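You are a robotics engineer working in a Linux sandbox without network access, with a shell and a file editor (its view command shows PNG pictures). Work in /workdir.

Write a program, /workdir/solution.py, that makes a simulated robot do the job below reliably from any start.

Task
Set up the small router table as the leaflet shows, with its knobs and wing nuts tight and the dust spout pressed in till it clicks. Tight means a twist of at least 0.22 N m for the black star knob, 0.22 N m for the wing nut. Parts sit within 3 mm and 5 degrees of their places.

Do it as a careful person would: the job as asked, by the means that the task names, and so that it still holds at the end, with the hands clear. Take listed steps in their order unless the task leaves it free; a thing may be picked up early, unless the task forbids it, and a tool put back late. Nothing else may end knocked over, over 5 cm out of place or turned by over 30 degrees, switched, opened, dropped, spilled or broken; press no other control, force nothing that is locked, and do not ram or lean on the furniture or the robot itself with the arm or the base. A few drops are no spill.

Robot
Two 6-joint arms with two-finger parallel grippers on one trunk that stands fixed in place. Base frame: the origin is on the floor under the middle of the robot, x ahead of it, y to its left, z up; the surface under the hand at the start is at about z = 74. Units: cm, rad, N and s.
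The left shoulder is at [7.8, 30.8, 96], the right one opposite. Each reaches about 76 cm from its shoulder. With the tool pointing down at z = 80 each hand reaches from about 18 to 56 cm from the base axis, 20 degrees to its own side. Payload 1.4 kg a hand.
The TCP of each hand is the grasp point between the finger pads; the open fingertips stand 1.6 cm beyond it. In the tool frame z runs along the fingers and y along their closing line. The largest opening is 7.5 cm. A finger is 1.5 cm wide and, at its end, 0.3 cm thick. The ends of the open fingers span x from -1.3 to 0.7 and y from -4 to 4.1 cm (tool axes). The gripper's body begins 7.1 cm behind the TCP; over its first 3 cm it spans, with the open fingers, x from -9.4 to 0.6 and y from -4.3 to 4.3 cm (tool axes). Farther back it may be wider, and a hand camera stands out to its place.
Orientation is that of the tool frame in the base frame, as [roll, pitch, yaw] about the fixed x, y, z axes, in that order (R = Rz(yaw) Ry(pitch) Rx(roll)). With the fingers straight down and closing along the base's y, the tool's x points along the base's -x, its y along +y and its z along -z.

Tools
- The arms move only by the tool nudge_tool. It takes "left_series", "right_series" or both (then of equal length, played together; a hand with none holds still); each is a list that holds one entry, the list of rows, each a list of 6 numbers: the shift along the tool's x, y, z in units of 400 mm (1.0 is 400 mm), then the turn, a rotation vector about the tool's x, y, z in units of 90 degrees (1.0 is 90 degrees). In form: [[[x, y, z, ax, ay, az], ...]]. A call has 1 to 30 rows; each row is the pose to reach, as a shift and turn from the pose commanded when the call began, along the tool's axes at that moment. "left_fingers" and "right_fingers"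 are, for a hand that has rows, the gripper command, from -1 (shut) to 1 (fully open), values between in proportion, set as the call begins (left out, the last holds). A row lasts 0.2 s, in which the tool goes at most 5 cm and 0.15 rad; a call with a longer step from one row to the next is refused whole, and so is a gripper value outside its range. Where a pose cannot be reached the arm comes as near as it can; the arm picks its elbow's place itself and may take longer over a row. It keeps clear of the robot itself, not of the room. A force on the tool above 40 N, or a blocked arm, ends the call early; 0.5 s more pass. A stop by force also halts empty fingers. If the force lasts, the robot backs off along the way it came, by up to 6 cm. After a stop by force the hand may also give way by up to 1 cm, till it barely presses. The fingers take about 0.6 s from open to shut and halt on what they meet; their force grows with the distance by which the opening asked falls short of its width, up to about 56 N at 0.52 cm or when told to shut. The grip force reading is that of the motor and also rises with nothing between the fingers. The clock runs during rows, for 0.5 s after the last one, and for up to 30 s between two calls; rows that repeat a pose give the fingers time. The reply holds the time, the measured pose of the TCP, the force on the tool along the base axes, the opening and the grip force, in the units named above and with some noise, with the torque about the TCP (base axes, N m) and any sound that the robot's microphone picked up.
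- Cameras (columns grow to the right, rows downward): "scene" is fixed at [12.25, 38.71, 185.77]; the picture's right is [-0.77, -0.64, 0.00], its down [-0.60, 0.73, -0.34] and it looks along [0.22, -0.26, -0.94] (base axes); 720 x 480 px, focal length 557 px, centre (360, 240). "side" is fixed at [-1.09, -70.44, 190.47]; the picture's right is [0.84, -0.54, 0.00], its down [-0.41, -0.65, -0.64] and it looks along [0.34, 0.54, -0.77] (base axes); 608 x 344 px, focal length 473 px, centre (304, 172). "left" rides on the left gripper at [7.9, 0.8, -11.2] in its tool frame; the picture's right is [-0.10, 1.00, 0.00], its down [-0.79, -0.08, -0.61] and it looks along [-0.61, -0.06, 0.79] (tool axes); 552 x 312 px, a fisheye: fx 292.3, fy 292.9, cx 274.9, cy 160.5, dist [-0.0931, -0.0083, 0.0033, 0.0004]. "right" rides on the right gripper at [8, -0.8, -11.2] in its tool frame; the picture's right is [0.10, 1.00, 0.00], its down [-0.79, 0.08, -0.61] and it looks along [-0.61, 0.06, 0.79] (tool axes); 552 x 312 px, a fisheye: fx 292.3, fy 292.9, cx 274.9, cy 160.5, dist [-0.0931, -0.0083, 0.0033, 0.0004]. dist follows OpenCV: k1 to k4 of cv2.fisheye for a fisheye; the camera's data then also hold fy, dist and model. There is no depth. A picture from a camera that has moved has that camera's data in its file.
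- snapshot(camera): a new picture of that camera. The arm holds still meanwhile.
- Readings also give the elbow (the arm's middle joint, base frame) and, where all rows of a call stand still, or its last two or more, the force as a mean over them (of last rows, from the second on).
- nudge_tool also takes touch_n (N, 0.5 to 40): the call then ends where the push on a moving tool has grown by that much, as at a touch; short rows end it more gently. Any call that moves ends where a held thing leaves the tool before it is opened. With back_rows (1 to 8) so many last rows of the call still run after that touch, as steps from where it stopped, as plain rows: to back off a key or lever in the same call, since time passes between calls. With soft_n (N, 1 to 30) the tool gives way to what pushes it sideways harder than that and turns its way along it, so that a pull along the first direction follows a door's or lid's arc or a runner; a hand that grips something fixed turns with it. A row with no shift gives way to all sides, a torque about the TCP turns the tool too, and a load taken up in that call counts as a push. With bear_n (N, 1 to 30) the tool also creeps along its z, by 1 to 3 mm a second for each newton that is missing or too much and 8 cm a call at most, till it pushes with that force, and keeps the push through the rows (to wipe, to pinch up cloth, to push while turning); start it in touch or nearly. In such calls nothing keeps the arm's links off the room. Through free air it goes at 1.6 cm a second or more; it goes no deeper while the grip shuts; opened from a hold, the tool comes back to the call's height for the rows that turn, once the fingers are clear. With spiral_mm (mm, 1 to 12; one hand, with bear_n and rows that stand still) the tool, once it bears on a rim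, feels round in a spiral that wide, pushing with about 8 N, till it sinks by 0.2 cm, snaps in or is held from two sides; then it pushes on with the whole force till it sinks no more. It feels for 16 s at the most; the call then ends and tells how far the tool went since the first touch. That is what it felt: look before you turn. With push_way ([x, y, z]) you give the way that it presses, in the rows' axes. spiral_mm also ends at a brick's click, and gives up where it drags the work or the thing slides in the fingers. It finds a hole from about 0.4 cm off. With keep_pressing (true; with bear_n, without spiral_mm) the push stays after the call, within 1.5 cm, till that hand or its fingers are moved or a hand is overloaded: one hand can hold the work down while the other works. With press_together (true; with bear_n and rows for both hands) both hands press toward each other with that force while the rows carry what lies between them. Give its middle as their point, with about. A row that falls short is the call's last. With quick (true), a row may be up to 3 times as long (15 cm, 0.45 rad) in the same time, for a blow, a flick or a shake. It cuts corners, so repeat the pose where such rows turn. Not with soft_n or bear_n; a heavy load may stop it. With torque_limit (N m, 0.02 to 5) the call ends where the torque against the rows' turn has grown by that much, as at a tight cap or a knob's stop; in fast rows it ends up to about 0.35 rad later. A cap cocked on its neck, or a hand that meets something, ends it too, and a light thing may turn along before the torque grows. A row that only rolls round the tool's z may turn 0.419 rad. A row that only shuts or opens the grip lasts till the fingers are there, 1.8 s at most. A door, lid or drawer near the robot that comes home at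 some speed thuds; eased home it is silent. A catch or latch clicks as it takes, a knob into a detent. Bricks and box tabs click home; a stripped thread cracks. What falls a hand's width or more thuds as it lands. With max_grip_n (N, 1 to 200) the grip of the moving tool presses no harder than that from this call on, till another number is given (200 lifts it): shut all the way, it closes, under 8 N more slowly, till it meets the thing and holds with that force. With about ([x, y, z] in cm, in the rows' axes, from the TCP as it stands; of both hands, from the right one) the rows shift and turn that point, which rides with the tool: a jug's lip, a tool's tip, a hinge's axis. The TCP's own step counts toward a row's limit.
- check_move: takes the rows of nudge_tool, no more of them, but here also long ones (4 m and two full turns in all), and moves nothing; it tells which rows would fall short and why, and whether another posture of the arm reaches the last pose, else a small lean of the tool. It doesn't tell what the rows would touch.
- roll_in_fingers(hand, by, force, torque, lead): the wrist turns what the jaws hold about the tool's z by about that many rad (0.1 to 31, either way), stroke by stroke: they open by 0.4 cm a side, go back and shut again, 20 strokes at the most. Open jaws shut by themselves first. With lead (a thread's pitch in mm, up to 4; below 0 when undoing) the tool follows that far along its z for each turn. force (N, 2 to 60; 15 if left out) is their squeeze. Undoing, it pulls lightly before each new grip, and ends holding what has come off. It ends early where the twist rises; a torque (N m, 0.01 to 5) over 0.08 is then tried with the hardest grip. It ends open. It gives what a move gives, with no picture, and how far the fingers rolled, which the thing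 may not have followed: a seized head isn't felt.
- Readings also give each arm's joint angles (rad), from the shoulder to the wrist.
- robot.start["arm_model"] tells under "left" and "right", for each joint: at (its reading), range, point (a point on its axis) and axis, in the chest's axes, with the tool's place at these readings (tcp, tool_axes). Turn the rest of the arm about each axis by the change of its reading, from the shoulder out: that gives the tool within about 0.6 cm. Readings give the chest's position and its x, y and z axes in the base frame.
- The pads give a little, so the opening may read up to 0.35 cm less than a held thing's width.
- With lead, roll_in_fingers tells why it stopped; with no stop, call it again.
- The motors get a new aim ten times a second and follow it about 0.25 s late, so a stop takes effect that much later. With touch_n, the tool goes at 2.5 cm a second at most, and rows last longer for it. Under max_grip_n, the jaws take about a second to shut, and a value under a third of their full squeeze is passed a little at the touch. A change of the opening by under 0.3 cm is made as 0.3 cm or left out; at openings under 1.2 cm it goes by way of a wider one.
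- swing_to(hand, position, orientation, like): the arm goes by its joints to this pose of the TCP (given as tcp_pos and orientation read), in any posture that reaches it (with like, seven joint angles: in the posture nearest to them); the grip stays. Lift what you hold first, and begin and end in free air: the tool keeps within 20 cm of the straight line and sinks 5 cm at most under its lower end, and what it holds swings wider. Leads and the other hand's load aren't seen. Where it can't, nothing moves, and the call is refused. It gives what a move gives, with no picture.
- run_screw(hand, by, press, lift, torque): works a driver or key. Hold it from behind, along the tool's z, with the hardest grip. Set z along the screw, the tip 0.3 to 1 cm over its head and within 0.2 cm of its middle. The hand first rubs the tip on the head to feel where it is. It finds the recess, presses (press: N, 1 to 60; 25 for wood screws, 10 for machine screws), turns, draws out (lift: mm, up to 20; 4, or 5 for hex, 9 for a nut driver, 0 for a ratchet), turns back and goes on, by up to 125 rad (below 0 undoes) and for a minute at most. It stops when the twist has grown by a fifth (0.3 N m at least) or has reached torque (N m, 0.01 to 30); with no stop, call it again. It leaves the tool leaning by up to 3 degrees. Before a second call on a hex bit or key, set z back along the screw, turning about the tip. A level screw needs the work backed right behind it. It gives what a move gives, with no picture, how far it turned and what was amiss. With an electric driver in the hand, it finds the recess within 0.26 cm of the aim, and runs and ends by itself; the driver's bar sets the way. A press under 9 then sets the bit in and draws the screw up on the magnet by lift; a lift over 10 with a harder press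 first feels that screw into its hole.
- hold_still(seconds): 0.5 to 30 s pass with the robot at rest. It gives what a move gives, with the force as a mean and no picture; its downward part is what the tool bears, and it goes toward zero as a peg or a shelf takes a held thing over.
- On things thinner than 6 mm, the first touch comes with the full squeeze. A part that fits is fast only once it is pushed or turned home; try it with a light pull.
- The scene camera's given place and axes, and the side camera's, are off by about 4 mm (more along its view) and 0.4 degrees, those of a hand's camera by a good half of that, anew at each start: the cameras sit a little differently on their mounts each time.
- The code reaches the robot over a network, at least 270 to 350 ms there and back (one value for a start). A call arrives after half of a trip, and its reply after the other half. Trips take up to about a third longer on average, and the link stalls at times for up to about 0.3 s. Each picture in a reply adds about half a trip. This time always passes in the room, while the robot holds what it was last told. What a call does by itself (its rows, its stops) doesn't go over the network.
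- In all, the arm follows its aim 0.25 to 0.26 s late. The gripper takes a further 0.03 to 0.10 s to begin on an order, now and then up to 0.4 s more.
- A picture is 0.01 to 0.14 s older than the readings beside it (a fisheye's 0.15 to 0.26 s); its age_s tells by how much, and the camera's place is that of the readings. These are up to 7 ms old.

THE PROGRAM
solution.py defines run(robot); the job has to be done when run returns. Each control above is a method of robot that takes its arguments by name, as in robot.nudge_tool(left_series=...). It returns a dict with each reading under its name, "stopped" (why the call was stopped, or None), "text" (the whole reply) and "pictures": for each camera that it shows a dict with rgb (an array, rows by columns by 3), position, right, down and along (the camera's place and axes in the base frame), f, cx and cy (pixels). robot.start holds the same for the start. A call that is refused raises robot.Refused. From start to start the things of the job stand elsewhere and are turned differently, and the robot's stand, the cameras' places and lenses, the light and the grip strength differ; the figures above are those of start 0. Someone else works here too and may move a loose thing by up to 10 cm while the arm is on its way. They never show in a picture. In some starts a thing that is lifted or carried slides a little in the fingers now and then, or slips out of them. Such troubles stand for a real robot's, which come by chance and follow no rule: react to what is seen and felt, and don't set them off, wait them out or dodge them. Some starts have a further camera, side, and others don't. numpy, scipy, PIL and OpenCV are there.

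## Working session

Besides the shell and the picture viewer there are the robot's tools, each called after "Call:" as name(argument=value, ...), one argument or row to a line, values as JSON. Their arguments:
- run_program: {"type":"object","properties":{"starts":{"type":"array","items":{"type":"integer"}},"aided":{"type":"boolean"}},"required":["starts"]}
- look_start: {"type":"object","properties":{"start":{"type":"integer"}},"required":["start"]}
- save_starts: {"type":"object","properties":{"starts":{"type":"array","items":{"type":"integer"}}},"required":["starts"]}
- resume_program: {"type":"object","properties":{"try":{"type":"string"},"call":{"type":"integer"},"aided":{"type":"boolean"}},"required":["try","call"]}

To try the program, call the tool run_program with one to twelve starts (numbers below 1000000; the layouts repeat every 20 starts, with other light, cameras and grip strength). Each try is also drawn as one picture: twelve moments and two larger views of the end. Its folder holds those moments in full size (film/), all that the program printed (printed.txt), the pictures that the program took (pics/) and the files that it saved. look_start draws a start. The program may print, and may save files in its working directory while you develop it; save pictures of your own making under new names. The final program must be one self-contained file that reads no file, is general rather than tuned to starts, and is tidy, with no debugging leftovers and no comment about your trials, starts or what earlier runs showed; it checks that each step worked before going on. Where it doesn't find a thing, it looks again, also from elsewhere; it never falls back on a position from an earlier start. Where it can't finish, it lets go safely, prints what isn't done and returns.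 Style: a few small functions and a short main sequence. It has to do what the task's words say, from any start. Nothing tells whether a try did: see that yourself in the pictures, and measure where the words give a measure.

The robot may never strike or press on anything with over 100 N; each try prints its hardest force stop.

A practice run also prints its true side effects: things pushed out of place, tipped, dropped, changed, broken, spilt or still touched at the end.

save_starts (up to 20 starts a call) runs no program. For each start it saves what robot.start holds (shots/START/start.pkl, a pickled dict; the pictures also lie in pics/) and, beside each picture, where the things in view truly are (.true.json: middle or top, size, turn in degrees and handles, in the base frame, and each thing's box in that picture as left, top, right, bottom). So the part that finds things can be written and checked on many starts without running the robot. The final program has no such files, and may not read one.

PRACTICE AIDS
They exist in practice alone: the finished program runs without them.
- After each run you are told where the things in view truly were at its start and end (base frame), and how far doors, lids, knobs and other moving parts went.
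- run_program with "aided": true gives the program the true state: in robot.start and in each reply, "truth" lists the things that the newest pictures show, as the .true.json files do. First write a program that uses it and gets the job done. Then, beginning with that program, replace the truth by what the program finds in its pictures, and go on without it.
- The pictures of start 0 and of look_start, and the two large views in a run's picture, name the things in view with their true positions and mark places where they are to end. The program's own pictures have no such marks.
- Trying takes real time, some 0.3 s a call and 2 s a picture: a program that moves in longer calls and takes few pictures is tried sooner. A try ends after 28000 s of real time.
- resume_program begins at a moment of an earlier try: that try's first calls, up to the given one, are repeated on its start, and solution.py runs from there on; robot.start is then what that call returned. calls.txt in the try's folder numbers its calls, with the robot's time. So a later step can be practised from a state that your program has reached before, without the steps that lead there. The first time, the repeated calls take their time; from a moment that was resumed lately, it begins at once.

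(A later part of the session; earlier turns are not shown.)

Call:
run_program(
  starts=[0,2,3,5,6,7,8,10,11,13,17,19],
  aided=true,
)

```text
start 0: the program ran to its end; ended at 420 s after 97 calls; force stops 0; side effects: none; picture: runs/026_start0/film.png
truly, at the start (base frame, cm): small router table middle [46.2, 12.2, 79.6], turned -87.0 degrees; router fence middle [43.1, 36.5, 76.4], turned 0.0 degrees; orange bit guard middle [55.1, -30.9, 75.3], turned 141.0 degrees; red stop block middle [37.9, -12.8, 75.8], turned -45.0 degrees; wooden riser middle [34.7, 46.5, 74.6], turned -21.0 degrees; yellow featherboard middle [51.5, 57.8, 74.6], turned 5.0 degrees; thick white washer middle [44.6, -14.5, 74.4], turned -84.0 degrees; thick white washer middle [69.5, -16.1, 74.4], turned -118.0 degrees; black dust spout middle [61.8, 51.1, 75.9], turned 178.0 degrees; black star knob middle [37.5, -27.7, 75.3], turned 117.0 degrees; wing nut middle [37.4, -19.2, 74.7], turned 59.0 degrees; black star knob middle [45.5, -31.2, 75.3], turned -180.0 degrees; wing nut middle [30.5, -14.4, 74.7], turned 149.0 degrees
truly, at the end (base frame, cm): small router table middle [46.2, 12.2, 79.6], turned -87.0 degrees; router fence middle [43.1, 36.5, 76.4], turned 0.0 degrees; orange bit guard middle [55.1, -30.9, 75.3], turned 141.0 degrees; red stop block middle [37.9, -12.8, 75.8], turned -45.0 degrees; wooden riser middle [34.7, 46.5, 74.6], turned -21.0 degrees; yellow featherboard middle [51.5, 57.8, 74.6], turned 5.0 degrees; thick white washer middle [44.6, -14.5, 74.4], turned -84.0 degrees; thick white washer middle [69.5, -16.1, 74.4], turned -118.0 degrees; black dust spout middle [61.8, 51.1, 75.9], turned 178.0 degrees; black star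 knob middle [37.5, -27.7, 75.3], turned 117.0 degrees; wing nut middle [37.4, -19.2, 74.7], turned 59.0 degrees; black star knob middle [45.5, -31.2, 75.3], turned -180.0 degrees; wing nut middle [30.5, -14.4, 74.7], turned 149.0 degrees; router table leaflet middle [69.3, 12.0, 96.3], turned -90.0 degrees

start 2: the program ran to its end; ended at 1199 s after 272 calls; force stops 0; side effects: none; picture: runs/026_start2/film.png
truly, at the start (base frame, cm): small router table middle [35.3, 16.8, 79.6], turned -92.0 degrees; router fence middle [37.6, 41.8, 76.4], turned 1.0 degrees; orange bit guard middle [53.3, -17.9, 76.1], turned -151.0 degrees; red stop block middle [29.1, -7.9, 75.8], turned -37.0 degrees; wooden riser middle [37.4, 71.4, 74.6], turned -172.0 degrees; yellow featherboard middle [48.4, 62.0, 74.6], turned -158.0 degrees; thick white washer middle [51.4, 10.4, 74.4], turned -52.0 degrees; thick white washer middle [22.3, -4.4, 74.4], turned -9.0 degrees; black dust spout middle [61.8, 56.2, 75.9], turned 148.0 degrees; black star knob middle [37.0, -11.2, 75.3], turned -117.0 degrees; wing nut middle [51.4, -29.5, 74.7], turned -52.0 degrees; black star knob middle [32.0, -19.6, 75.3], turned 45.0 degrees; wing nut middle [25.6, -18.3, 74.7], turned 177.0 degrees; router table leaflet middle [64.3, 17.0, 96.3], turned -90.0 degrees
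truly, at the end (base frame, cm): small router table middle [35.3, 16.8, 79.6], turned -92.0 degrees; router fence middle [37.6, 41.8, 76.4], turned 1.0 degrees; orange bit guard middle [53.3, -17.9, 76.1], turned -151.0 degrees; red stop block middle [29.1, -7.9, 75.8], turned -37.0 degrees; wooden riser middle [37.4, 71.4, 74.6], turned -172.0 degrees; yellow featherboard middle [48.4, 62.0, 74.6], turned -158.0 degrees; thick white washer middle [51.4, 10.4, 74.4], turned -52.0 degrees; thick white washer middle [22.3, -4.4, 74.4], turned -9.0 degrees; black dust spout middle [61.8, 56.2, 75.9], turned 148.0 degrees; black star knob middle [37.0, -11.2, 75.3], turned -117.0 degrees; wing nut middle [51.4, -29.5, 74.7], turned -52.0 degrees; black star knob middle [32.0, -19.6, 75.3], turned 45.0 degrees; wing nut middle [25.6, -18.3, 74.7], turned 177.0 degrees; router table leaflet middle [64.3, 17.0, 96.3], turned -90.0 degrees

start 3: the program ran to its end; ended at 416 s after 98 calls; force stops 0; side effects: none; picture: runs/026_start3/film.png
truly, at the start (base frame, cm): small router table middle [48.6, 16.2, 79.6], turned -87.0 degrees; router fence middle [48.8, 40.9, 76.4], turned 2.0 degrees; orange bit guard middle [48.4, -14.7, 75.3], turned 61.0 degrees; red stop block middle [60.9, -26.9, 75.8], turned 64.0 degrees; wooden riser middle [38.2, 69.0, 74.6], turned 130.0 degrees; yellow featherboard middle [57.3, 54.0, 74.6], turned -85.0 degrees; thick white washer middle [40.6, -16.1, 74.4], turned -98.0 degrees; thick white washer middle [35.6, -6.0, 74.4], turned 91.0 degrees; black dust spout middle [39.8, 50.4, 75.9], turned -20.0 degrees; black star knob middle [45.0, -6.4, 75.3], turned -84.0 degrees; wing nut middle [32.8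, -0.5, 74.7], turned 109.0 degrees; black star knob middle [45.8, -26.5, 75.3], turned -122.0 degrees; wing nut middle [37.3, -26.1, 74.7], turned -76.0 degrees
truly, at the end (base frame, cm): small router table middle [48.6, 16.2, 79.6], turned -87.0 degrees; router fence middle [48.8, 40.9, 76.4], turned 2.0 degrees; orange bit guard middle [48.4, -14.7, 75.3], turned 61.0 degrees; red stop block middle [60.9, -26.9, 75.8], turned 64.0 degrees; wooden riser middle [38.2, 69.0, 74.6], turned 130.0 degrees; yellow featherboard middle [57.3, 54.0, 74.6], turned -85.0 degrees; thick white washer middle [40.6, -16.1, 74.4], turned -98.0 degrees; thick white washer middle [35.6, -6.0, 74.4], turned 91.0 degrees; black dust spout middle [39.8, 50.4, 75.9], turned -20.0 degrees; black star knob middle [45.0, -6.4, 75.3], turned -84.0 degrees; wing nut middle [32.8, -0.5, 74.7], turned 109.0 degrees; black star knob middle [45.8, -26.5, 75.3], turned -122.0 degrees; wing nut middle [37.3, -26.1, 74.7], turned -76.0 degrees; router table leaflet middle [74.3, 17.0, 96.3], turned -90.0 degrees

start 5: the program ran to its end; ended at 1184 s after 269 calls; force stops 0; side effects: none; picture: runs/026_start5/film.png
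truly, at the start (base frame, cm): small router table middle [46.9, 14.6, 79.6], turned -91.0 degrees; router fence middle [52.7, 44.1, 76.4], turned 16.0 degrees; orange bit guard middle [49.0, -24.0, 75.3], turned 162.0 degrees; red stop block middle [64.0, -16.7, 75.4], turned -139.0 degrees; wooden riser middle [40.0, 66.8, 74.6], turned 121.0 degrees; yellow featherboard middle [50.6, 60.9, 74.6], turned 76.0 degrees; thick white washer middle [36.7, -21.1, 74.4], turned -146.0 degrees; thick white washer middle [43.2, -11.3, 74.4], turned 144.0 degrees; black dust spout middle [66.4, 59.8, 75.9], turned -80.0 degrees; black star knob middle [37.6, -7.9, 75.3], turned 1.0 degrees; wing nut middle [30.4, 8.1, 74.7], turned 87.0 degrees; black star knob middle [61.0, -27.3, 75.3], turned -76.0 degrees; wing nut middle [72.1, -11.5, 74.7], turned -131.0 degrees
truly, at the end (base frame, cm): small router table middle [46.9, 14.6, 79.6], turned -91.0 degrees; router fence middle [52.7, 44.1, 76.4], turned 16.0 degrees; orange bit guard middle [49.0, -24.0, 75.3], turned 162.0 degrees; red stop block middle [64.0, -16.7, 75.4], turned -139.0 degrees; wooden riser middle [40.0, 66.8, 74.6], turned 121.0 degrees; yellow featherboard middle [50.6, 60.9, 74.6], turned 76.0 degrees; thick white washer middle [36.7, -21.1, 74.4], turned -146.0 degrees; thick white washer middle [43.2, -11.3, 74.4], turned 144.0 degrees; black dust spout middle [66.4, 59.8, 75.9], turned -80.0 degrees; black star knob middle [37.6, -7.9, 75.3], turned 1.0 degrees; wing nut middle [30.4, 8.1, 74.7], turned 87.0 degrees; black star knob middle [61.0, -27.3, 75.3], turned -76.0 degrees; wing nut middle [72.1, -11.5, 74.7], turned -131.0 degrees; router table leaflet middle [74.3, 17.0, 96.3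], turned -90.0 degrees

start 6: the program ran to its end; ended at 430 s after 99 calls; force stops 0; side effects: none; picture: runs/026_start6/film.png
truly, at the start (base frame, cm): small router table middle [50.3, 14.7, 79.6], turned 91.0 degrees; router fence middle [48.2, 40.6, 76.4], turned -174.0 degrees; orange bit guard middle [39.8, -34.1, 75.3], turned 66.0 degrees; red stop block middle [64.4, -18.9, 75.4], turned -38.0 degrees; wooden riser middle [44.6, 52.9, 74.6], turned 171.0 degrees; yellow featherboard middle [65.6, 58.3, 74.6], turned 130.0 degrees; thick white washer middle [34.4, -17.8, 74.4], turned -42.0 degrees; thick white washer middle [52.6, -32.5, 74.4], turned 151.0 degrees; black dust spout middle [72.5, 42.9, 75.9], turned 57.0 degrees; black star knob middle [42.3, -23.1, 75.3], turned 125.0 degrees; wing nut middle [63.6, -7.5, 74.7], turned -82.0 degrees; black star knob middle [44.9, -10.8, 75.3], turned 164.0 degrees; wing nut middle [36.7, -6.5, 74.7], turned 13.0 degrees
truly, at the end (base frame, cm): small router table middle [50.3, 14.7, 79.6], turned 91.0 degrees; router fence middle [48.2, 40.6, 76.4], turned -174.0 degrees; orange bit guard middle [39.8, -34.1, 75.3], turned 66.0 degrees; red stop block middle [64.4, -18.9, 75.4], turned -38.0 degrees; wooden riser middle [44.6, 52.9, 74.6], turned 171.0 degrees; yellow featherboard middle [65.6, 58.3, 74.6], turned 130.0 degrees; thick white washer middle [34.4, -17.8, 74.4], turned -42.0 degrees; thick white washer middle [52.6, -32.5, 74.4], turned 151.0 degrees; black dust spout middle [72.5, 42.9, 75.9], turned 57.0 degrees; black star knob middle [42.3, -23.1, 75.3], turned 125.0 degrees; wing nut middle [63.6, -7.5, 74.7], turned -82.0 degrees; black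 star knob middle [44.9, -10.8, 75.3], turned 164.0 degrees; wing nut middle [36.7, -6.5, 74.7], turned 13.0 degrees; router table leaflet middle [74.3, 12.0, 96.3], turned -90.0 degrees; green hose plug middle [35.5, 79.4, 74.7], turned 90.0 degrees; yellow hose plug middle [43.3, 83.4, 74.7], turned 90.0 degrees

start 7: the program ran to its end; ended at 414 s after 95 calls; force stops 0; side effects: none; picture: runs/026_start7/film.png
truly, at the start (base frame, cm): small router table middle [49.9, 24.1, 79.6], turned -87.0 degrees; router fence middle [49.1, 47.2, 76.4], turned -1.0 degrees; orange bit guard middle [39.8, -21.1, 75.3], turned -126.0 degrees; red stop block middle [63.9, -21.1, 75.8], turned -20.0 degrees; wooden riser middle [40.9, 68.2, 74.6], turned 80.0 degrees; yellow featherboard middle [52.5, 62.7, 74.6], turned -110.0 degrees; thick white washer middle [50.7, -8.1, 74.4], turned -106.0 degrees; thick white washer middle [34.2, 5.9, 74.4], turned 132.0 degrees; black dust spout middle [62.6, 60.6, 75.9], turned 179.0 degrees; black star knob middle [44.5, -5.6, 75.3], turned -49.0 degrees; wing nut middle [36.1, -3.7, 74.7], turned 97.0 degrees; black star knob middle [47.9, 3.0, 75.3], turned 65.0 degrees; wing nut middle [44.6, -13.4, 74.7], turned -75.0 degrees
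truly, at the end (base frame, cm): small router table middle [49.9, 24.1, 79.6], turned -87.0 degrees; router fence middle [49.1, 47.2, 76.4], turned -1.0 degrees; orange bit guard middle [39.8, -21.1, 75.3], turned -126.0 degrees; red stop block middle [63.9, -21.1, 75.8], turned -20.0 degrees; wooden riser middle [40.9, 68.2, 74.6], turned 80.0 degrees; yellow featherboard middle [52.5, 62.7, 74.6], turned -110.0 degrees; thick white washer middle [50.7, -8.1, 74.4], turned -106.0 degrees; thick white washer middle [34.2, 5.9, 74.4], turned 132.0 degrees; black dust spout middle [62.6, 60.6, 75.9], turned 179.0 degrees; black star knob middle [44.5, -5.6, 75.3], turned -49.0 degrees; wing nut middle [36.1, -3.7, 74.7], turned 97.0 degrees; black star knob middle [47.9, 3.0, 75.3], turned 65.0 degrees; wing nut middle [44.6, -13.4, 74.7], turned -75.0 degrees; router table leaflet middle [74.3, 22.0, 96.3], turned -90.0 degrees

start 8: the program ran to its end; ended at 1098 s after 264 calls; force stops 0; side effects: none; picture: runs/026_start8/film.png
truly, at the start (base frame, cm): small router table middle [46.4, 17.2, 79.6], turned -91.0 degrees; router fence middle [50.3, 42.9, 76.4], turned 10.0 degrees; orange bit guard middle [42.3, -25.7, 75.3], turned -104.0 degrees; red stop block middle [49.8, -9.9, 75.8], turned 164.0 degrees; wooden riser middle [48.9, 68.6, 74.6], turned -89.0 degrees; yellow featherboard middle [76.0, 48.4, 74.6], turned -101.0 degrees; thick white washer middle [70.4, -24.5, 74.4], turned -54.0 degrees; thick white washer middle [71.1, -8.0, 74.4], turned -54.0 degrees; black dust spout middle [38.0, 56.2, 75.9], turned -57.0 degrees; black star knob middle [49.4, -3.0, 75.3], turned 179.0 degrees; wing nut middle [52.8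, -22.4, 74.7], turned 178.0 degrees; black star knob middle [42.4, -7.3, 75.3], turned -129.0 degrees; wing nut middle [40.4, -14.3, 74.7], turned 137.0 degrees
truly, at the end (base frame, cm): small router table middle [46.4, 17.2, 79.6], turned -91.0 degrees; router fence middle [50.3, 42.9, 76.4], turned 10.0 degrees; orange bit guard middle [42.3, -25.7, 75.3], turned -104.0 degrees; red stop block middle [49.8, -9.9, 75.8], turned 164.0 degrees; wooden riser middle [48.9, 68.6, 74.6], turned -89.0 degrees; yellow featherboard middle [76.0, 48.4, 74.6], turned -101.0 degrees; thick white washer middle [70.4, -24.5, 74.4], turned -54.0 degrees; thick white washer middle [71.1, -8.0, 74.4], turned -54.0 degrees; black dust spout middle [38.0, 56.2, 75.9], turned -57.0 degrees; black star knob middle [49.4, -3.0, 75.3], turned 179.0 degrees; wing nut middle [52.8, -22.4, 74.7], turned 178.0 degrees; black star knob middle [42.4, -7.3, 75.3], turned -129.0 degrees; wing nut middle [40.4, -14.3, 74.7], turned 137.0 degrees; router table leaflet middle [74.3, 17.0, 96.3], turned -90.0 degrees

start 10: the program ran to its end; ended at 442 s after 96 calls; force stops 0; side effects: none; picture: runs/026_start10/film.png
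truly, at the start (base frame, cm): small router table middle [49.6, 27.5, 79.6], turned -84.0 degrees; router fence middle [48.6, 51.9, 76.4], turned 0.0 degrees; orange bit guard middle [47.8, -4.5, 75.3], turned 51.0 degrees; red stop block middle [37.8, -21.4, 75.8], turned -125.0 degrees; wooden riser middle [39.0, 63.0, 74.6], turned -153.0 degrees; yellow featherboard middle [63.0, 77.8, 74.6], turned -156.0 degrees; thick white washer middle [43.9, 6.7, 74.4], turned 166.0 degrees; thick white washer middle [35.8, -9.7, 74.4], turned 137.0 degrees; black dust spout middle [73.1, 59.6, 75.9], turned 25.0 degrees; black star knob middle [46.1, -15.5, 75.3], turned 97.0 degrees; wing nut middle [53.1, -19.3, 74.7], turned -28.0 degrees; black star knob middle [32.4, 6.7, 75.3], turned -100.0 degrees; wing nut middle [67.4, -6.5, 74.7], turned 159.0 degrees
truly, at the end (base frame, cm): small router table middle [49.6, 27.5, 79.6], turned -84.0 degrees; router fence middle [48.6, 51.9, 76.4], turned 0.0 degrees; orange bit guard middle [47.8, -4.5, 75.3], turned 51.0 degrees; red stop block middle [37.8, -21.4, 75.8], turned -125.0 degrees; wooden riser middle [39.0, 63.0, 74.6], turned -153.0 degrees; yellow featherboard middle [63.0, 77.8, 74.6], turned -156.0 degrees; thick white washer middle [43.9, 6.7, 74.4], turned 166.0 degrees; thick white washer middle [35.8, -9.7, 74.4], turned 137.0 degrees; black dust spout middle [73.1, 59.6, 75.9], turned 25.0 degrees; black star knob middle [46.1, -15.5, 75.3], turned 97.0 degrees; wing nut middle [53.1, -19.3, 74.7], turned -28.0 degrees; black star knob middle [32.4, 6.7, 75.3], turned -100.0 degrees; wing nut middle [67.4, -6.5, 74.7], turned 159.0 degrees; router table leaflet middle [74.3, 27.0, 96.3], turned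 -90.0 degrees

start 11: the program ran to its end; ended at 1019 s after 248 calls; force stops 0; side effects: none; picture: runs/026_start11/film.png
truly, at the start (base frame, cm): small router table middle [44.8, 32.2, 79.6], turned -84.0 degrees; router fence middle [50.1, 58.3, 76.4], turned 7.0 degrees; orange bit guard middle [44.7, -3.2, 75.3], turned 122.0 degrees; red stop block middle [63.1, 9.5, 75.8], turned -171.0 degrees; wooden riser middle [36.2, 74.2, 74.6], turned 59.0 degrees; yellow featherboard middle [48.7, 77.5, 74.6], turned -56.0 degrees; thick white washer middle [44.6, -6.3, 74.4], turned -24.0 degrees; thick white washer middle [33.8, 8.5, 74.4], turned -107.0 degrees; black dust spout middle [72.4, 65.0, 75.9], turned -51.0 degrees; black star knob middle [47.3, 8.3, 75.3], turned 99.0 degrees; wing nut middle [35.1, -4.0, 74.7], turned -42.0 degrees; black star knob middle [49.2, -12.9, 75.3], turned 91.0 degrees; wing nut middle [35.4, -14.9, 74.7], turned -23.0 degrees
truly, at the end (base frame, cm): small router table middle [44.8, 32.2, 79.6], turned -84.0 degrees; router fence middle [50.1, 58.3, 76.4], turned 7.0 degrees; orange bit guard middle [44.7, -3.2, 75.3], turned 122.0 degrees; red stop block middle [63.1, 9.5, 75.8], turned -171.0 degrees; wooden riser middle [36.2, 74.2, 74.6], turned 59.0 degrees; yellow featherboard middle [48.7, 77.5, 74.6], turned -56.0 degrees; thick white washer middle [44.6, -6.3, 74.4], turned -24.0 degrees; thick white washer middle [33.8, 8.5, 74.4], turned -107.0 degrees; black dust spout middle [72.4, 65.0, 75.9], turned -51.0 degrees; black star knob middle [47.3, 8.3, 75.3], turned 99.0 degrees; wing nut middle [35.1, -4.0, 74.7], turned -42.0 degrees; black star knob middle [49.2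, -12.9, 75.3], turned 91.0 degrees; wing nut middle [35.4, -14.9, 74.7], turned -23.0 degrees

start 13: the program ran to its end; ended at 373 s after 97 calls; force stops 0; side effects: none; picture: runs/026_start13/film.png
truly, at the start (base frame, cm): small router table middle [55.0, 26.7, 79.6], turned -95.0 degrees; router fence middle [63.8, 60.4, 76.4], turned 90.0 degrees; orange bit guard middle [44.4, -10.7, 75.3], turned -128.0 degrees; red stop block middle [45.1, 1.5, 75.8], turned -111.0 degrees; wooden riser middle [49.4, 71.3, 74.6], turned -6.0 degrees; yellow featherboard middle [47.0, 55.1, 74.6], turned 78.0 degrees; thick white washer middle [48.1, -4.4, 74.4], turned -146.0 degrees; thick white washer middle [47.2, -19.4, 74.4], turned 118.0 degrees; black dust spout middle [38.5, 50.3, 75.9], turned -11.0 degrees; black star knob middle [38.3, 21.9, 75.3], turned 29.0 degrees; wing nut middle [54.4, -16.7, 74.7], turned -95.0 degrees; black star knob middle [53.1, 3.9, 75.3], turned 48.0 degrees; wing nut middle [57.9, -10.2, 74.7], turned -126.0 degrees
truly, at the end (base frame, cm): small router table middle [55.0, 26.7, 79.6], turned -95.0 degrees; router fence middle [63.8, 60.4, 76.4], turned 90.0 degrees; orange bit guard middle [44.4, -10.7, 75.3], turned -128.0 degrees; red stop block middle [45.1, 1.5, 75.8], turned -111.0 degrees; wooden riser middle [49.4, 71.3, 74.6], turned -6.0 degrees; yellow featherboard middle [47.0, 55.1, 74.6], turned 78.0 degrees; thick white washer middle [48.1, -4.4, 74.4], turned -146.0 degrees; thick white washer middle [47.2, -19.4, 74.4], turned 118.0 degrees; black dust spout middle [38.5, 50.3, 75.9], turned -11.0 degrees; black star knob middle [38.3, 21.9, 75.3], turned 29.0 degrees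; wing nut middle [54.4, -16.7, 74.7], turned -95.0 degrees; black star knob middle [53.1, 3.9, 75.3], turned 48.0 degrees; wing nut middle [57.9, -10.2, 74.7], turned -126.0 degrees; router table leaflet middle [79.3, 27.0, 96.3], turned -90.0 degrees

start 17: the program ran to its end; ended at 415 s after 97 calls; force stops 0; side effects: none; picture: runs/026_start17/film.png
truly, at the start (base frame, cm): small router table middle [54.5, 14.5, 79.6], turned -89.0 degrees; router fence middle [52.9, 37.8, 76.4], turned -2.0 degrees; orange bit guard middle [54.5, -14.9, 75.3], turned -20.0 degrees; red stop block middle [72.4, -22.7, 75.8], turned -175.0 degrees; wooden riser middle [46.7, 46.8, 74.6], turned 176.0 degrees; yellow featherboard middle [69.2, 54.7, 74.6], turned 151.0 degrees; thick white washer middle [39.7, 10.3, 74.4], turned -80.0 degrees; thick white washer middle [47.9, -14.7, 74.4], turned 116.0 degrees; black dust spout middle [55.1, 58.9, 75.9], turned 66.0 degrees; black star knob middle [40.4, -13.5, 75.3], turned -11.0 degrees; wing nut middle [42.5, -33.3, 74.7], turned 21.0 degrees; black star knob middle [66.9, -32.6, 75.3], turned -107.0 degrees; wing nut middle [51.9, -28.3, 74.7], turned 110.0 degrees
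truly, at the end (base frame, cm): small router table middle [54.5, 14.5, 79.6], turned -89.0 degrees; router fence middle [52.9, 37.8, 76.4], turned -2.0 degrees; orange bit guard middle [54.5, -14.9, 75.3], turned -20.0 degrees; red stop block middle [72.4, -22.7, 75.8], turned -175.0 degrees; wooden riser middle [46.7, 46.8, 74.6], turned 176.0 degrees; yellow featherboard middle [69.2, 54.7, 74.6], turned 151.0 degrees; thick white washer middle [39.7, 10.3, 74.4], turned -80.0 degrees; thick white washer middle [47.9, -14.7, 74.4], turned 116.0 degrees; black dust spout middle [55.1, 58.9, 75.9], turned 66.0 degrees; black star knob middle [40.4, -13.5, 75.3], turned -11.0 degrees; wing nut middle [42.5, -33.3, 74.7], turned 21.0 degrees; black star knob middle [66.9, -32.6, 75.3], turned -107.0 degrees; wing nut middle [51.9, -28.3, 74.7], turned 110.0 degrees; router table leaflet middle [79.3, 12.0, 96.3], turned -90.0 degrees

start 19: the program ran to its end; ended at 475 s after 97 calls; force stops 0; side effects: none; picture: runs/026_start19/film.png
truly, at the start (base frame, cm): small router table middle [49.7, 26.0, 79.6], turned -93.0 degrees; router fence middle [65.2, 56.0, 76.4], turned 177.0 degrees; orange bit guard middle [65.8, -2.4, 75.3], turned -162.0 degrees; red stop block middle [54.8, -21.7, 75.8], turned 53.0 degrees; wooden riser middle [33.0, 33.5, 74.6], turned 104.0 degrees; yellow featherboard middle [40.2, 59.5, 74.6], turned -109.0 degrees; thick white washer middle [73.8, -9.8, 74.4], turned 7.0 degrees; thick white washer middle [32.4, -23.8, 74.4], turned 42.0 degrees; black dust spout middle [50.2, 71.4, 75.9], turned -153.0 degrees; black star knob middle [40.5, -2.0, 75.3], turned 1.0 degrees; wing nut middle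 [35.5, 4.2, 74.7], turned 157.0 degrees; black star knob middle [49.3, -11.0, 75.3], turned 176.0 degrees; wing nut middle [66.2, -9.5, 74.7], turned -168.0 degrees
truly, at the end (base frame, cm): small router table middle [49.7, 26.0, 79.6], turned -93.0 degrees; router fence middle [65.2, 56.0, 76.4], turned 177.0 degrees; orange bit guard middle [65.8, -2.4, 75.3], turned -162.0 degrees; red stop block middle [54.8, -21.7, 75.8], turned 53.0 degrees; wooden riser middle [33.0, 33.5, 74.6], turned 104.0 degrees; yellow featherboard middle [40.2, 59.5, 74.6], turned -109.0 degrees; thick white washer middle [73.8, -9.8, 74.4], turned 7.0 degrees; thick white washer middle [32.4, -23.8, 74.4], turned 42.0 degrees; black dust spout middle [50.2, 71.4, 75.9], turned -153.0 degrees; black star knob middle [40.5, -2.0, 75.3], turned 1.0 degrees; wing nut middle [35.5, 4.2, 74.7], turned 157.0 degrees; black star knob middle [49.3, -11.0, 75.3], turned 176.0 degrees; wing nut middle [66.2, -9.5, 74.7], turned -168.0 degrees; router table leaflet middle [74.3, 22.0, 96.3], turned -90.0 degrees; green hose plug middle [35.5, 89.4, 74.7], turned 90.0 degrees; yellow hose plug middle [43.3, 93.4, 74.7], turned 90.0 degrees
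```

```bash
cd /workdir && ls runs | tail -15 && grep -A14 "TROUBLE" runs/026_start0/log.txt | head -80
```

```text
025_start4
025_start7
025_start8
026_start0
026_start10
026_start11
026_start13
026_start17
026_start19
026_start2
026_start3
026_start5
026_start6
026_start7
026_start8
[38 142] TROUBLE Traceback (most recent call last):
  File "solution.py", line 1502, in persist
    return step(shop)
  File "solution.py", line 1469, in fit
    place = inv(shop.table.T) @ carry(shop, seek(shop, name), shop.table.T @ place)
                                            ~~~~^^^^^^^^^^^^
  File "solution.py", line 1063, in seek
    part = examine(shop, part)
  File "solution.py", line 1035, in examine
    arm = look_at(shop, point + 1.2 * (at(part.T, part.body.edges[::7, :3]) - point), 8 + size / 4, 16 + size / 3)
  File "solution.py", line 1024, in look_at
    note(shop, arm.look(), cv2.intersectConvexConvex(work_area(shop), ring(radius, *point[:2]).astype('f4'))[1][:, 0])
    ~~~~^^^^^^^^^^^^^^^^^^^^^^^^^^^^^^^^^^^^^^^^^^^^^^^^^^^^^^^^^^^^^^^^^^^^^^^^^^^^^^^^^^^^^^^^^^^^^^^^^^^^^^^^^^^^^^
  File "solution.py", line 943, in note
    found = [thing for thing in find(view, names, area) if thing.score > SURE]
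--
[50 194] TROUBLE Traceback (most recent call last):
  File "solution.py", line 1502, in persist
    return step(shop)
  File "solution.py", line 1469, in fit
    place = inv(shop.table.T) @ carry(shop, seek(shop, name), shop.table.T @ place)
                                            ~~~~^^^^^^^^^^^^
  File "solution.py", line 1063, in seek
    part = examine(shop, part)
  File "solution.py", line 1035, in examine
    arm = look_at(shop, point + 1.2 * (at(part.T, part.body.edges[::7, :3]) - point), 8 + size / 4, 16 + size / 3)
  File "solution.py", line 1024, in look_at
    note(shop, arm.look(), cv2.intersectConvexConvex(work_area(shop), ring(radius, *point[:2]).astype('f4'))[1][:, 0])
    ~~~~^^^^^^^^^^^^^^^^^^^^^^^^^^^^^^^^^^^^^^^^^^^^^^^^^^^^^^^^^^^^^^^^^^^^^^^^^^^^^^^^^^^^^^^^^^^^^^^^^^^^^^^^^^^^^^
  File "solution.py", line 943, in note
    found = [thing for thing in find(view, names, area) if thing.score > SURE]
--
[62 251] TROUBLE Traceback (most recent call last):
  File "solution.py", line 1502, in persist
    return step(shop)
  File "solution.py", line 1469, in fit
    place = inv(shop.table.T) @ carry(shop, seek(shop, name), shop.table.T @ place)
                                            ~~~~^^^^^^^^^^^^
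  File "solution.py", line 1063, in seek
    part = examine(shop, part)
  File "solution.py", line 1035, in examine
    arm = look_at(shop, point + 1.2 * (at(part.T, part.body.edges[::7, :3]) - point), 8 + size / 4, 16 + size / 3)
  File "solution.py", line 1024, in look_at
    note(shop, arm.look(), cv2.intersectConvexConvex(work_area(shop), ring(radius, *point[:2]).astype('f4'))[1][:, 0])
    ~~~~^^^^^^^^^^^^^^^^^^^^^^^^^^^^^^^^^^^^^^^^^^^^^^^^^^^^^^^^^^^^^^^^^^^^^^^^^^^^^^^^^^^^^^^^^^^^^^^^^^^^^^^^^^^^^^
  File "solution.py", line 943, in note
    found = [thing for thing in find(view, names, area) if thing.score > SURE]
--
[73 304] TROUBLE Traceback (most recent call last):
  File "solution.py", line 1502, in persist
    return step(shop)
  File "solution.py", line 1469, in fit
    place = inv(shop.table.T) @ carry(shop, seek(shop, name), shop.table.T @ place)
                                            ~~~~^^^^^^^^^^^^
  File "solution.py", line 1063, in seek
    part = examine(shop, part)
  File "solution.py", line 1035, in examine
    arm = look_at(shop, point + 1.2 * (at(part.T, part.body.edges[::7, :3]) - point), 8 + size / 4, 16 + size / 3)
  File "solution.py", line 1024, in look_at
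    note(shop, arm.look(), cv2.intersectConvexConvex(work_area(shop), ring(radius, *point[:2]).astype('f4'))[1][:, 0])
    ~~~~^^^^^^^^^^^^^^^^^^^^^^^^^^^^^^^^^^^^^^^^^^^^^^^^^^^^^^^^^^^^^^^^^^^^^^^^^^^^^^^^^^^^^^^^^^^^^^^^^^^^^^^^^^^^^^
  File "solution.py", line 943, in note
    found = [thing for thing in find(view, names, area) if thing.score > SURE]
--
[85 362] TROUBLE Traceback (most recent call last):
  File "solution.py", line 1502, in persist
    return step(shop)
  File "solution.py", line 1469, in fit
    place = inv(shop.table.T) @ carry(shop, seek(shop, name), shop.table.T @ place)
                                            ~~~~^^^^^^^^^^^^
  File "solution.py", line 1063, in seek
    part = examine(shop, part)
  File "solution.py", line 1035, in examine
    arm = look_at(shop, point + 1.2 * (at(part.T, part.body.edges[::7, :3]) - point), 8 + size / 4, 16 + size / 3)
  File "solution.py", line 1024, in look_at
    note(shop, arm.look(), cv2.intersectConvexConvex(work_area(shop), ring(radius, *point[:2]).astype('f4'))[1][:, 0])
    ~~~~^^^^^^^^^^^^^^^^^^^^^^^^^^^^^^^^^^^^^^^^^^^^^^^^^^^^^^^^^^^^^^^^^^^^^^^^^^^^^^^^^^^^^^^^^^^^^^^^^^^^^^^^^^^^^^
  File "solution.py", line 943, in note
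    found = [thing for thing in find(view, names, area) if thing.score > SURE]
--
```

```bash
cd /workdir && wc -l src/* && cat dev_head.py main.py build.py
```

```text
   90 src/a_geo.py
  147 src/b_body.py
  137 src/c_cam.py
   49 src/d_kin.py
  144 src/e_arm.py
   92 src/f_kinds.py
   92 src/g_find.py
  172 src/h_plan.py
  170 src/i_see.py
  221 src/j_hand.py
  223 src/k_job.py
 1537 total
import pickle,traceback,base64,zlib,time
np.set_printoptions(precision=2,suppress=True,linewidth=200)
class Halt(BaseException): pass
class DEV: limit=3600; troubles=6; t0=time.time(); out=open('log.txt','w'); calls=0; pics=0; t=0; truth={}; rec=[]; shots=[]; states={}; view=None
def log(*a):
    print(f'[{DEV.calls} {DEV.t:.0f}]',*a,file=DEV.out,flush=True)
    DEV.troubles-={'TROUBLE':1,'sweep':.04}.get(a[0],0)
    if a[0] in('TROUBLE','sweep') and DEV.troubles<=0: raise Halt('troubles')
def record(a):
    r=a.reply; DEV.rec.append(dict(call=DEV.calls,h=a.name,q=a.q,aim=a.aim,f=r[a.name+'_wrist_force'],m=r[a.name+'_moment'],w=a.width,t=r['time_s']))
    extra={k:v for k,v in r.items() if k not in('text','truth','pictures','time_s','stops so far') and not k.startswith(('left_','right_','chest')) and 'allow a turn' not in k and v}
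    if extra: log('EXTRA',extra)
HEIGHT=dict(fence=4.8,riser=1.2,featherboard=1.2,washer=.8,knob=2.6,block=3.6,spout=5.2,guard=3.6,nut=2.2)
def things(tr):
    T={}
    for t in (tr['things'] if isinstance(tr,dict) else tr): T.setdefault(t['name'].split()[-1],[]).append(t)
    return T
def true_pose(kind,t):
    if kind=='table': return shift(*t['centre'][:2],TOP)@turn(Z,np.radians(t['yaw']))
    if kind=='leaflet': return shift(*t['centre'][:2],BENCH)@turn(Z,np.radians(t['yaw']))
    return shift(*t['centre'])@turn(Z,np.radians(t['yaw']))@turn(X if kind in('guard','nut') else Y,np.radians(t['tilt']))@shift(z=-HEIGHT[kind]/2)
def off(name,T):
    if name not in DEV.truth or name not in HEIGHT: return None
    c=at(T,[0,0,HEIGHT[name]/2]); t=min(DEV.truth[name],key=lambda t:norm(c-t['centre']))
    return f"{(c-t['centre'])*10} tilt {np.degrees(np.arccos(T[2,2].clip(-1,1))):.1f}/{t['tilt']} yaw {np.degrees(np.arctan2(T[1,0],T[0,0])):.1f}/{t['yaw']}"
def shot(tag,view,thing,T):
    DEV.shots.append(dict(tag=tag,call=DEV.calls,name=thing.name,T=T,cam=view.T,free=np.packbits(view.free),truth=DEV.truth,body=thing.body.__dict__ if thing.name=='table' else None))
class Proxy:
    Refused=Exception
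    def __init__(s,r): s.r=r; s.start=r.start; s.Refused=r.Refused; DEV.truth=things(r.start.get('truth',[]))
    def __getattr__(s,k):
        def f(**kw):
            if DEV.t>DEV.limit: raise Halt('time')
            DEV.calls+=1; r=getattr(s.r,k)(**kw); DEV.t=r.get('time_s',DEV.t)
            if k=='snapshot': DEV.truth=things(r.get('truth',[]))
            return r
        return f
def freeze(shop,extra=None):
    ar=[{k:v for k,v in a.__dict__.items() if k not in('robot','reply','held','field')}|dict(fld={k:v for k,v in a.field.__dict__.items() if k!='rgb'}) for a in shop.arms]
    th=lambda t:None if t is None else {k:(v.__dict__ if k=='body' else v) for k,v in t.__dict__.items() if k!='kind' and (k!='body' or t.name=='table')}
    DEV.states[DEV.calls]=pickle.dumps(dict(arms=ar,held=[th(a.held) for a in shop.arms],things=[th(t) for t in shop.things],rest={k:v for k,v in shop.__dict__.items() if k not in('robot','arms','things','table')},extra=extra)); log('STATE',extra if isinstance(extra,(int,str)) else extra and extra[0])
def thaw(robot,blob):
    S=pickle.loads(blob); shop=Shop.__new__(Shop); shop.robot=robot; shop.__dict__.update(S['rest'])
    def th(d):
        if d is None: return None
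        t=Thing(d['name'],d['T']); t.__dict__.update({k:v for k,v in d.items() if k!='body'})
        if 'body' in d: t.body=Body(1); t.body.__dict__.update(d['body'])
        return t
    shop.things=[th(d) for d in S['things']]; shop.table=[t for t in shop.things if t.name=='table'][0]; shop.arms=[]
    for d,h in zip(S['arms'],S['held']):
        a=Arm.__new__(Arm); a.__dict__.update(d); a.robot=robot; a.held=th(h); a.field=View.__new__(View); a.field.__dict__.update(d['fld']); shop.arms.append(a)
    return shop,S['extra']
def run(robot):
    t0=time.time()
    try: work(Proxy(robot))
    except Halt as e: log('HALT',e)
    except Exception: log(traceback.format_exc())
    finally: log('END real',round(time.time()-t0),'cpu',round(time.process_time())); pickle.dump(dict(rec=DEV.rec,shots=DEV.shots,states=DEV.states),open('log.pkl','wb'))
def rd(a): return f"F {a.reply[a.name+'_wrist_force']} M {a.reply[a.name+'_moment']} w {a.width} lag {((a.aim-a.q)*1e3).round()}"
def tru(shop,name,place,look=False):
    """true offset of the part from its place, table frame, mm"""
    if not DEV.truth: return ''
    if look: shop.robot.snapshot(camera='left')
    if 'table' not in DEV.truth or name not in DEV.truth: return 'unseen'
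    T=true_pose('table',DEV.truth['table'][0]); T=min(T@turn(Z,[0,pi]),key=lambda T:norm(between(T,shop.table.T)[3:]))
    c=at(T@place,[0,0,HEIGHT[name]/2]); t=min(DEV.truth[name],key=lambda t:norm(c-t['centre']))
    return f"TRUE {(t['centre']-c)*10} tilt {t['tilt']} yaw {(t['yaw']-np.degrees(np.arctan2((T@place)[1,0],(T@place)[0,0]))+180)%360-180:.1f}"
def resume(robot):
    shop,extra=thaw(robot,BLOB)
    for a in shop.arms: a.reply=robot.start
    return shop,extra
def work(robot):
    if BLOB is None: return final_run(robot)
    shop,extra=resume(robot)
    try:
        while shop.steps:
            freeze(shop, len(STEPS) - len(shop.steps))
            persist(shop, fit)
            shop.steps.pop(0)
    except Trouble as trouble: log('GAVE UP',trouble)
    for arm in shop.arms: park(shop,arm)
"""build.py main.py [run_dir call]  -> dev solution.py"""
import sys,glob,pickle,base64,zlib,json
src=''.join(open(f).read() for f in sorted(glob.glob('src/*.py')))
out=src.replace('def run(robot)','def final_run(robot)')+'\n'+open('dev_head.py').read()
blob=None;call=0
if len(sys.argv)>2:
    call=int(sys.argv[3]); blob=base64.b64encode(zlib.compress(pickle.load(open(f'runs/{sys.argv[2]}/log.pkl','rb'))['states'][call]))
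out+=f'\nBLOB={blob!r}\nBLOB=BLOB and zlib.decompress(base64.b64decode(BLOB)); DEV.calls={call}\n'
out+=open(sys.argv[1]).read()
open('solution.py','w').write(out); compile(out,'solution.py','exec')
```

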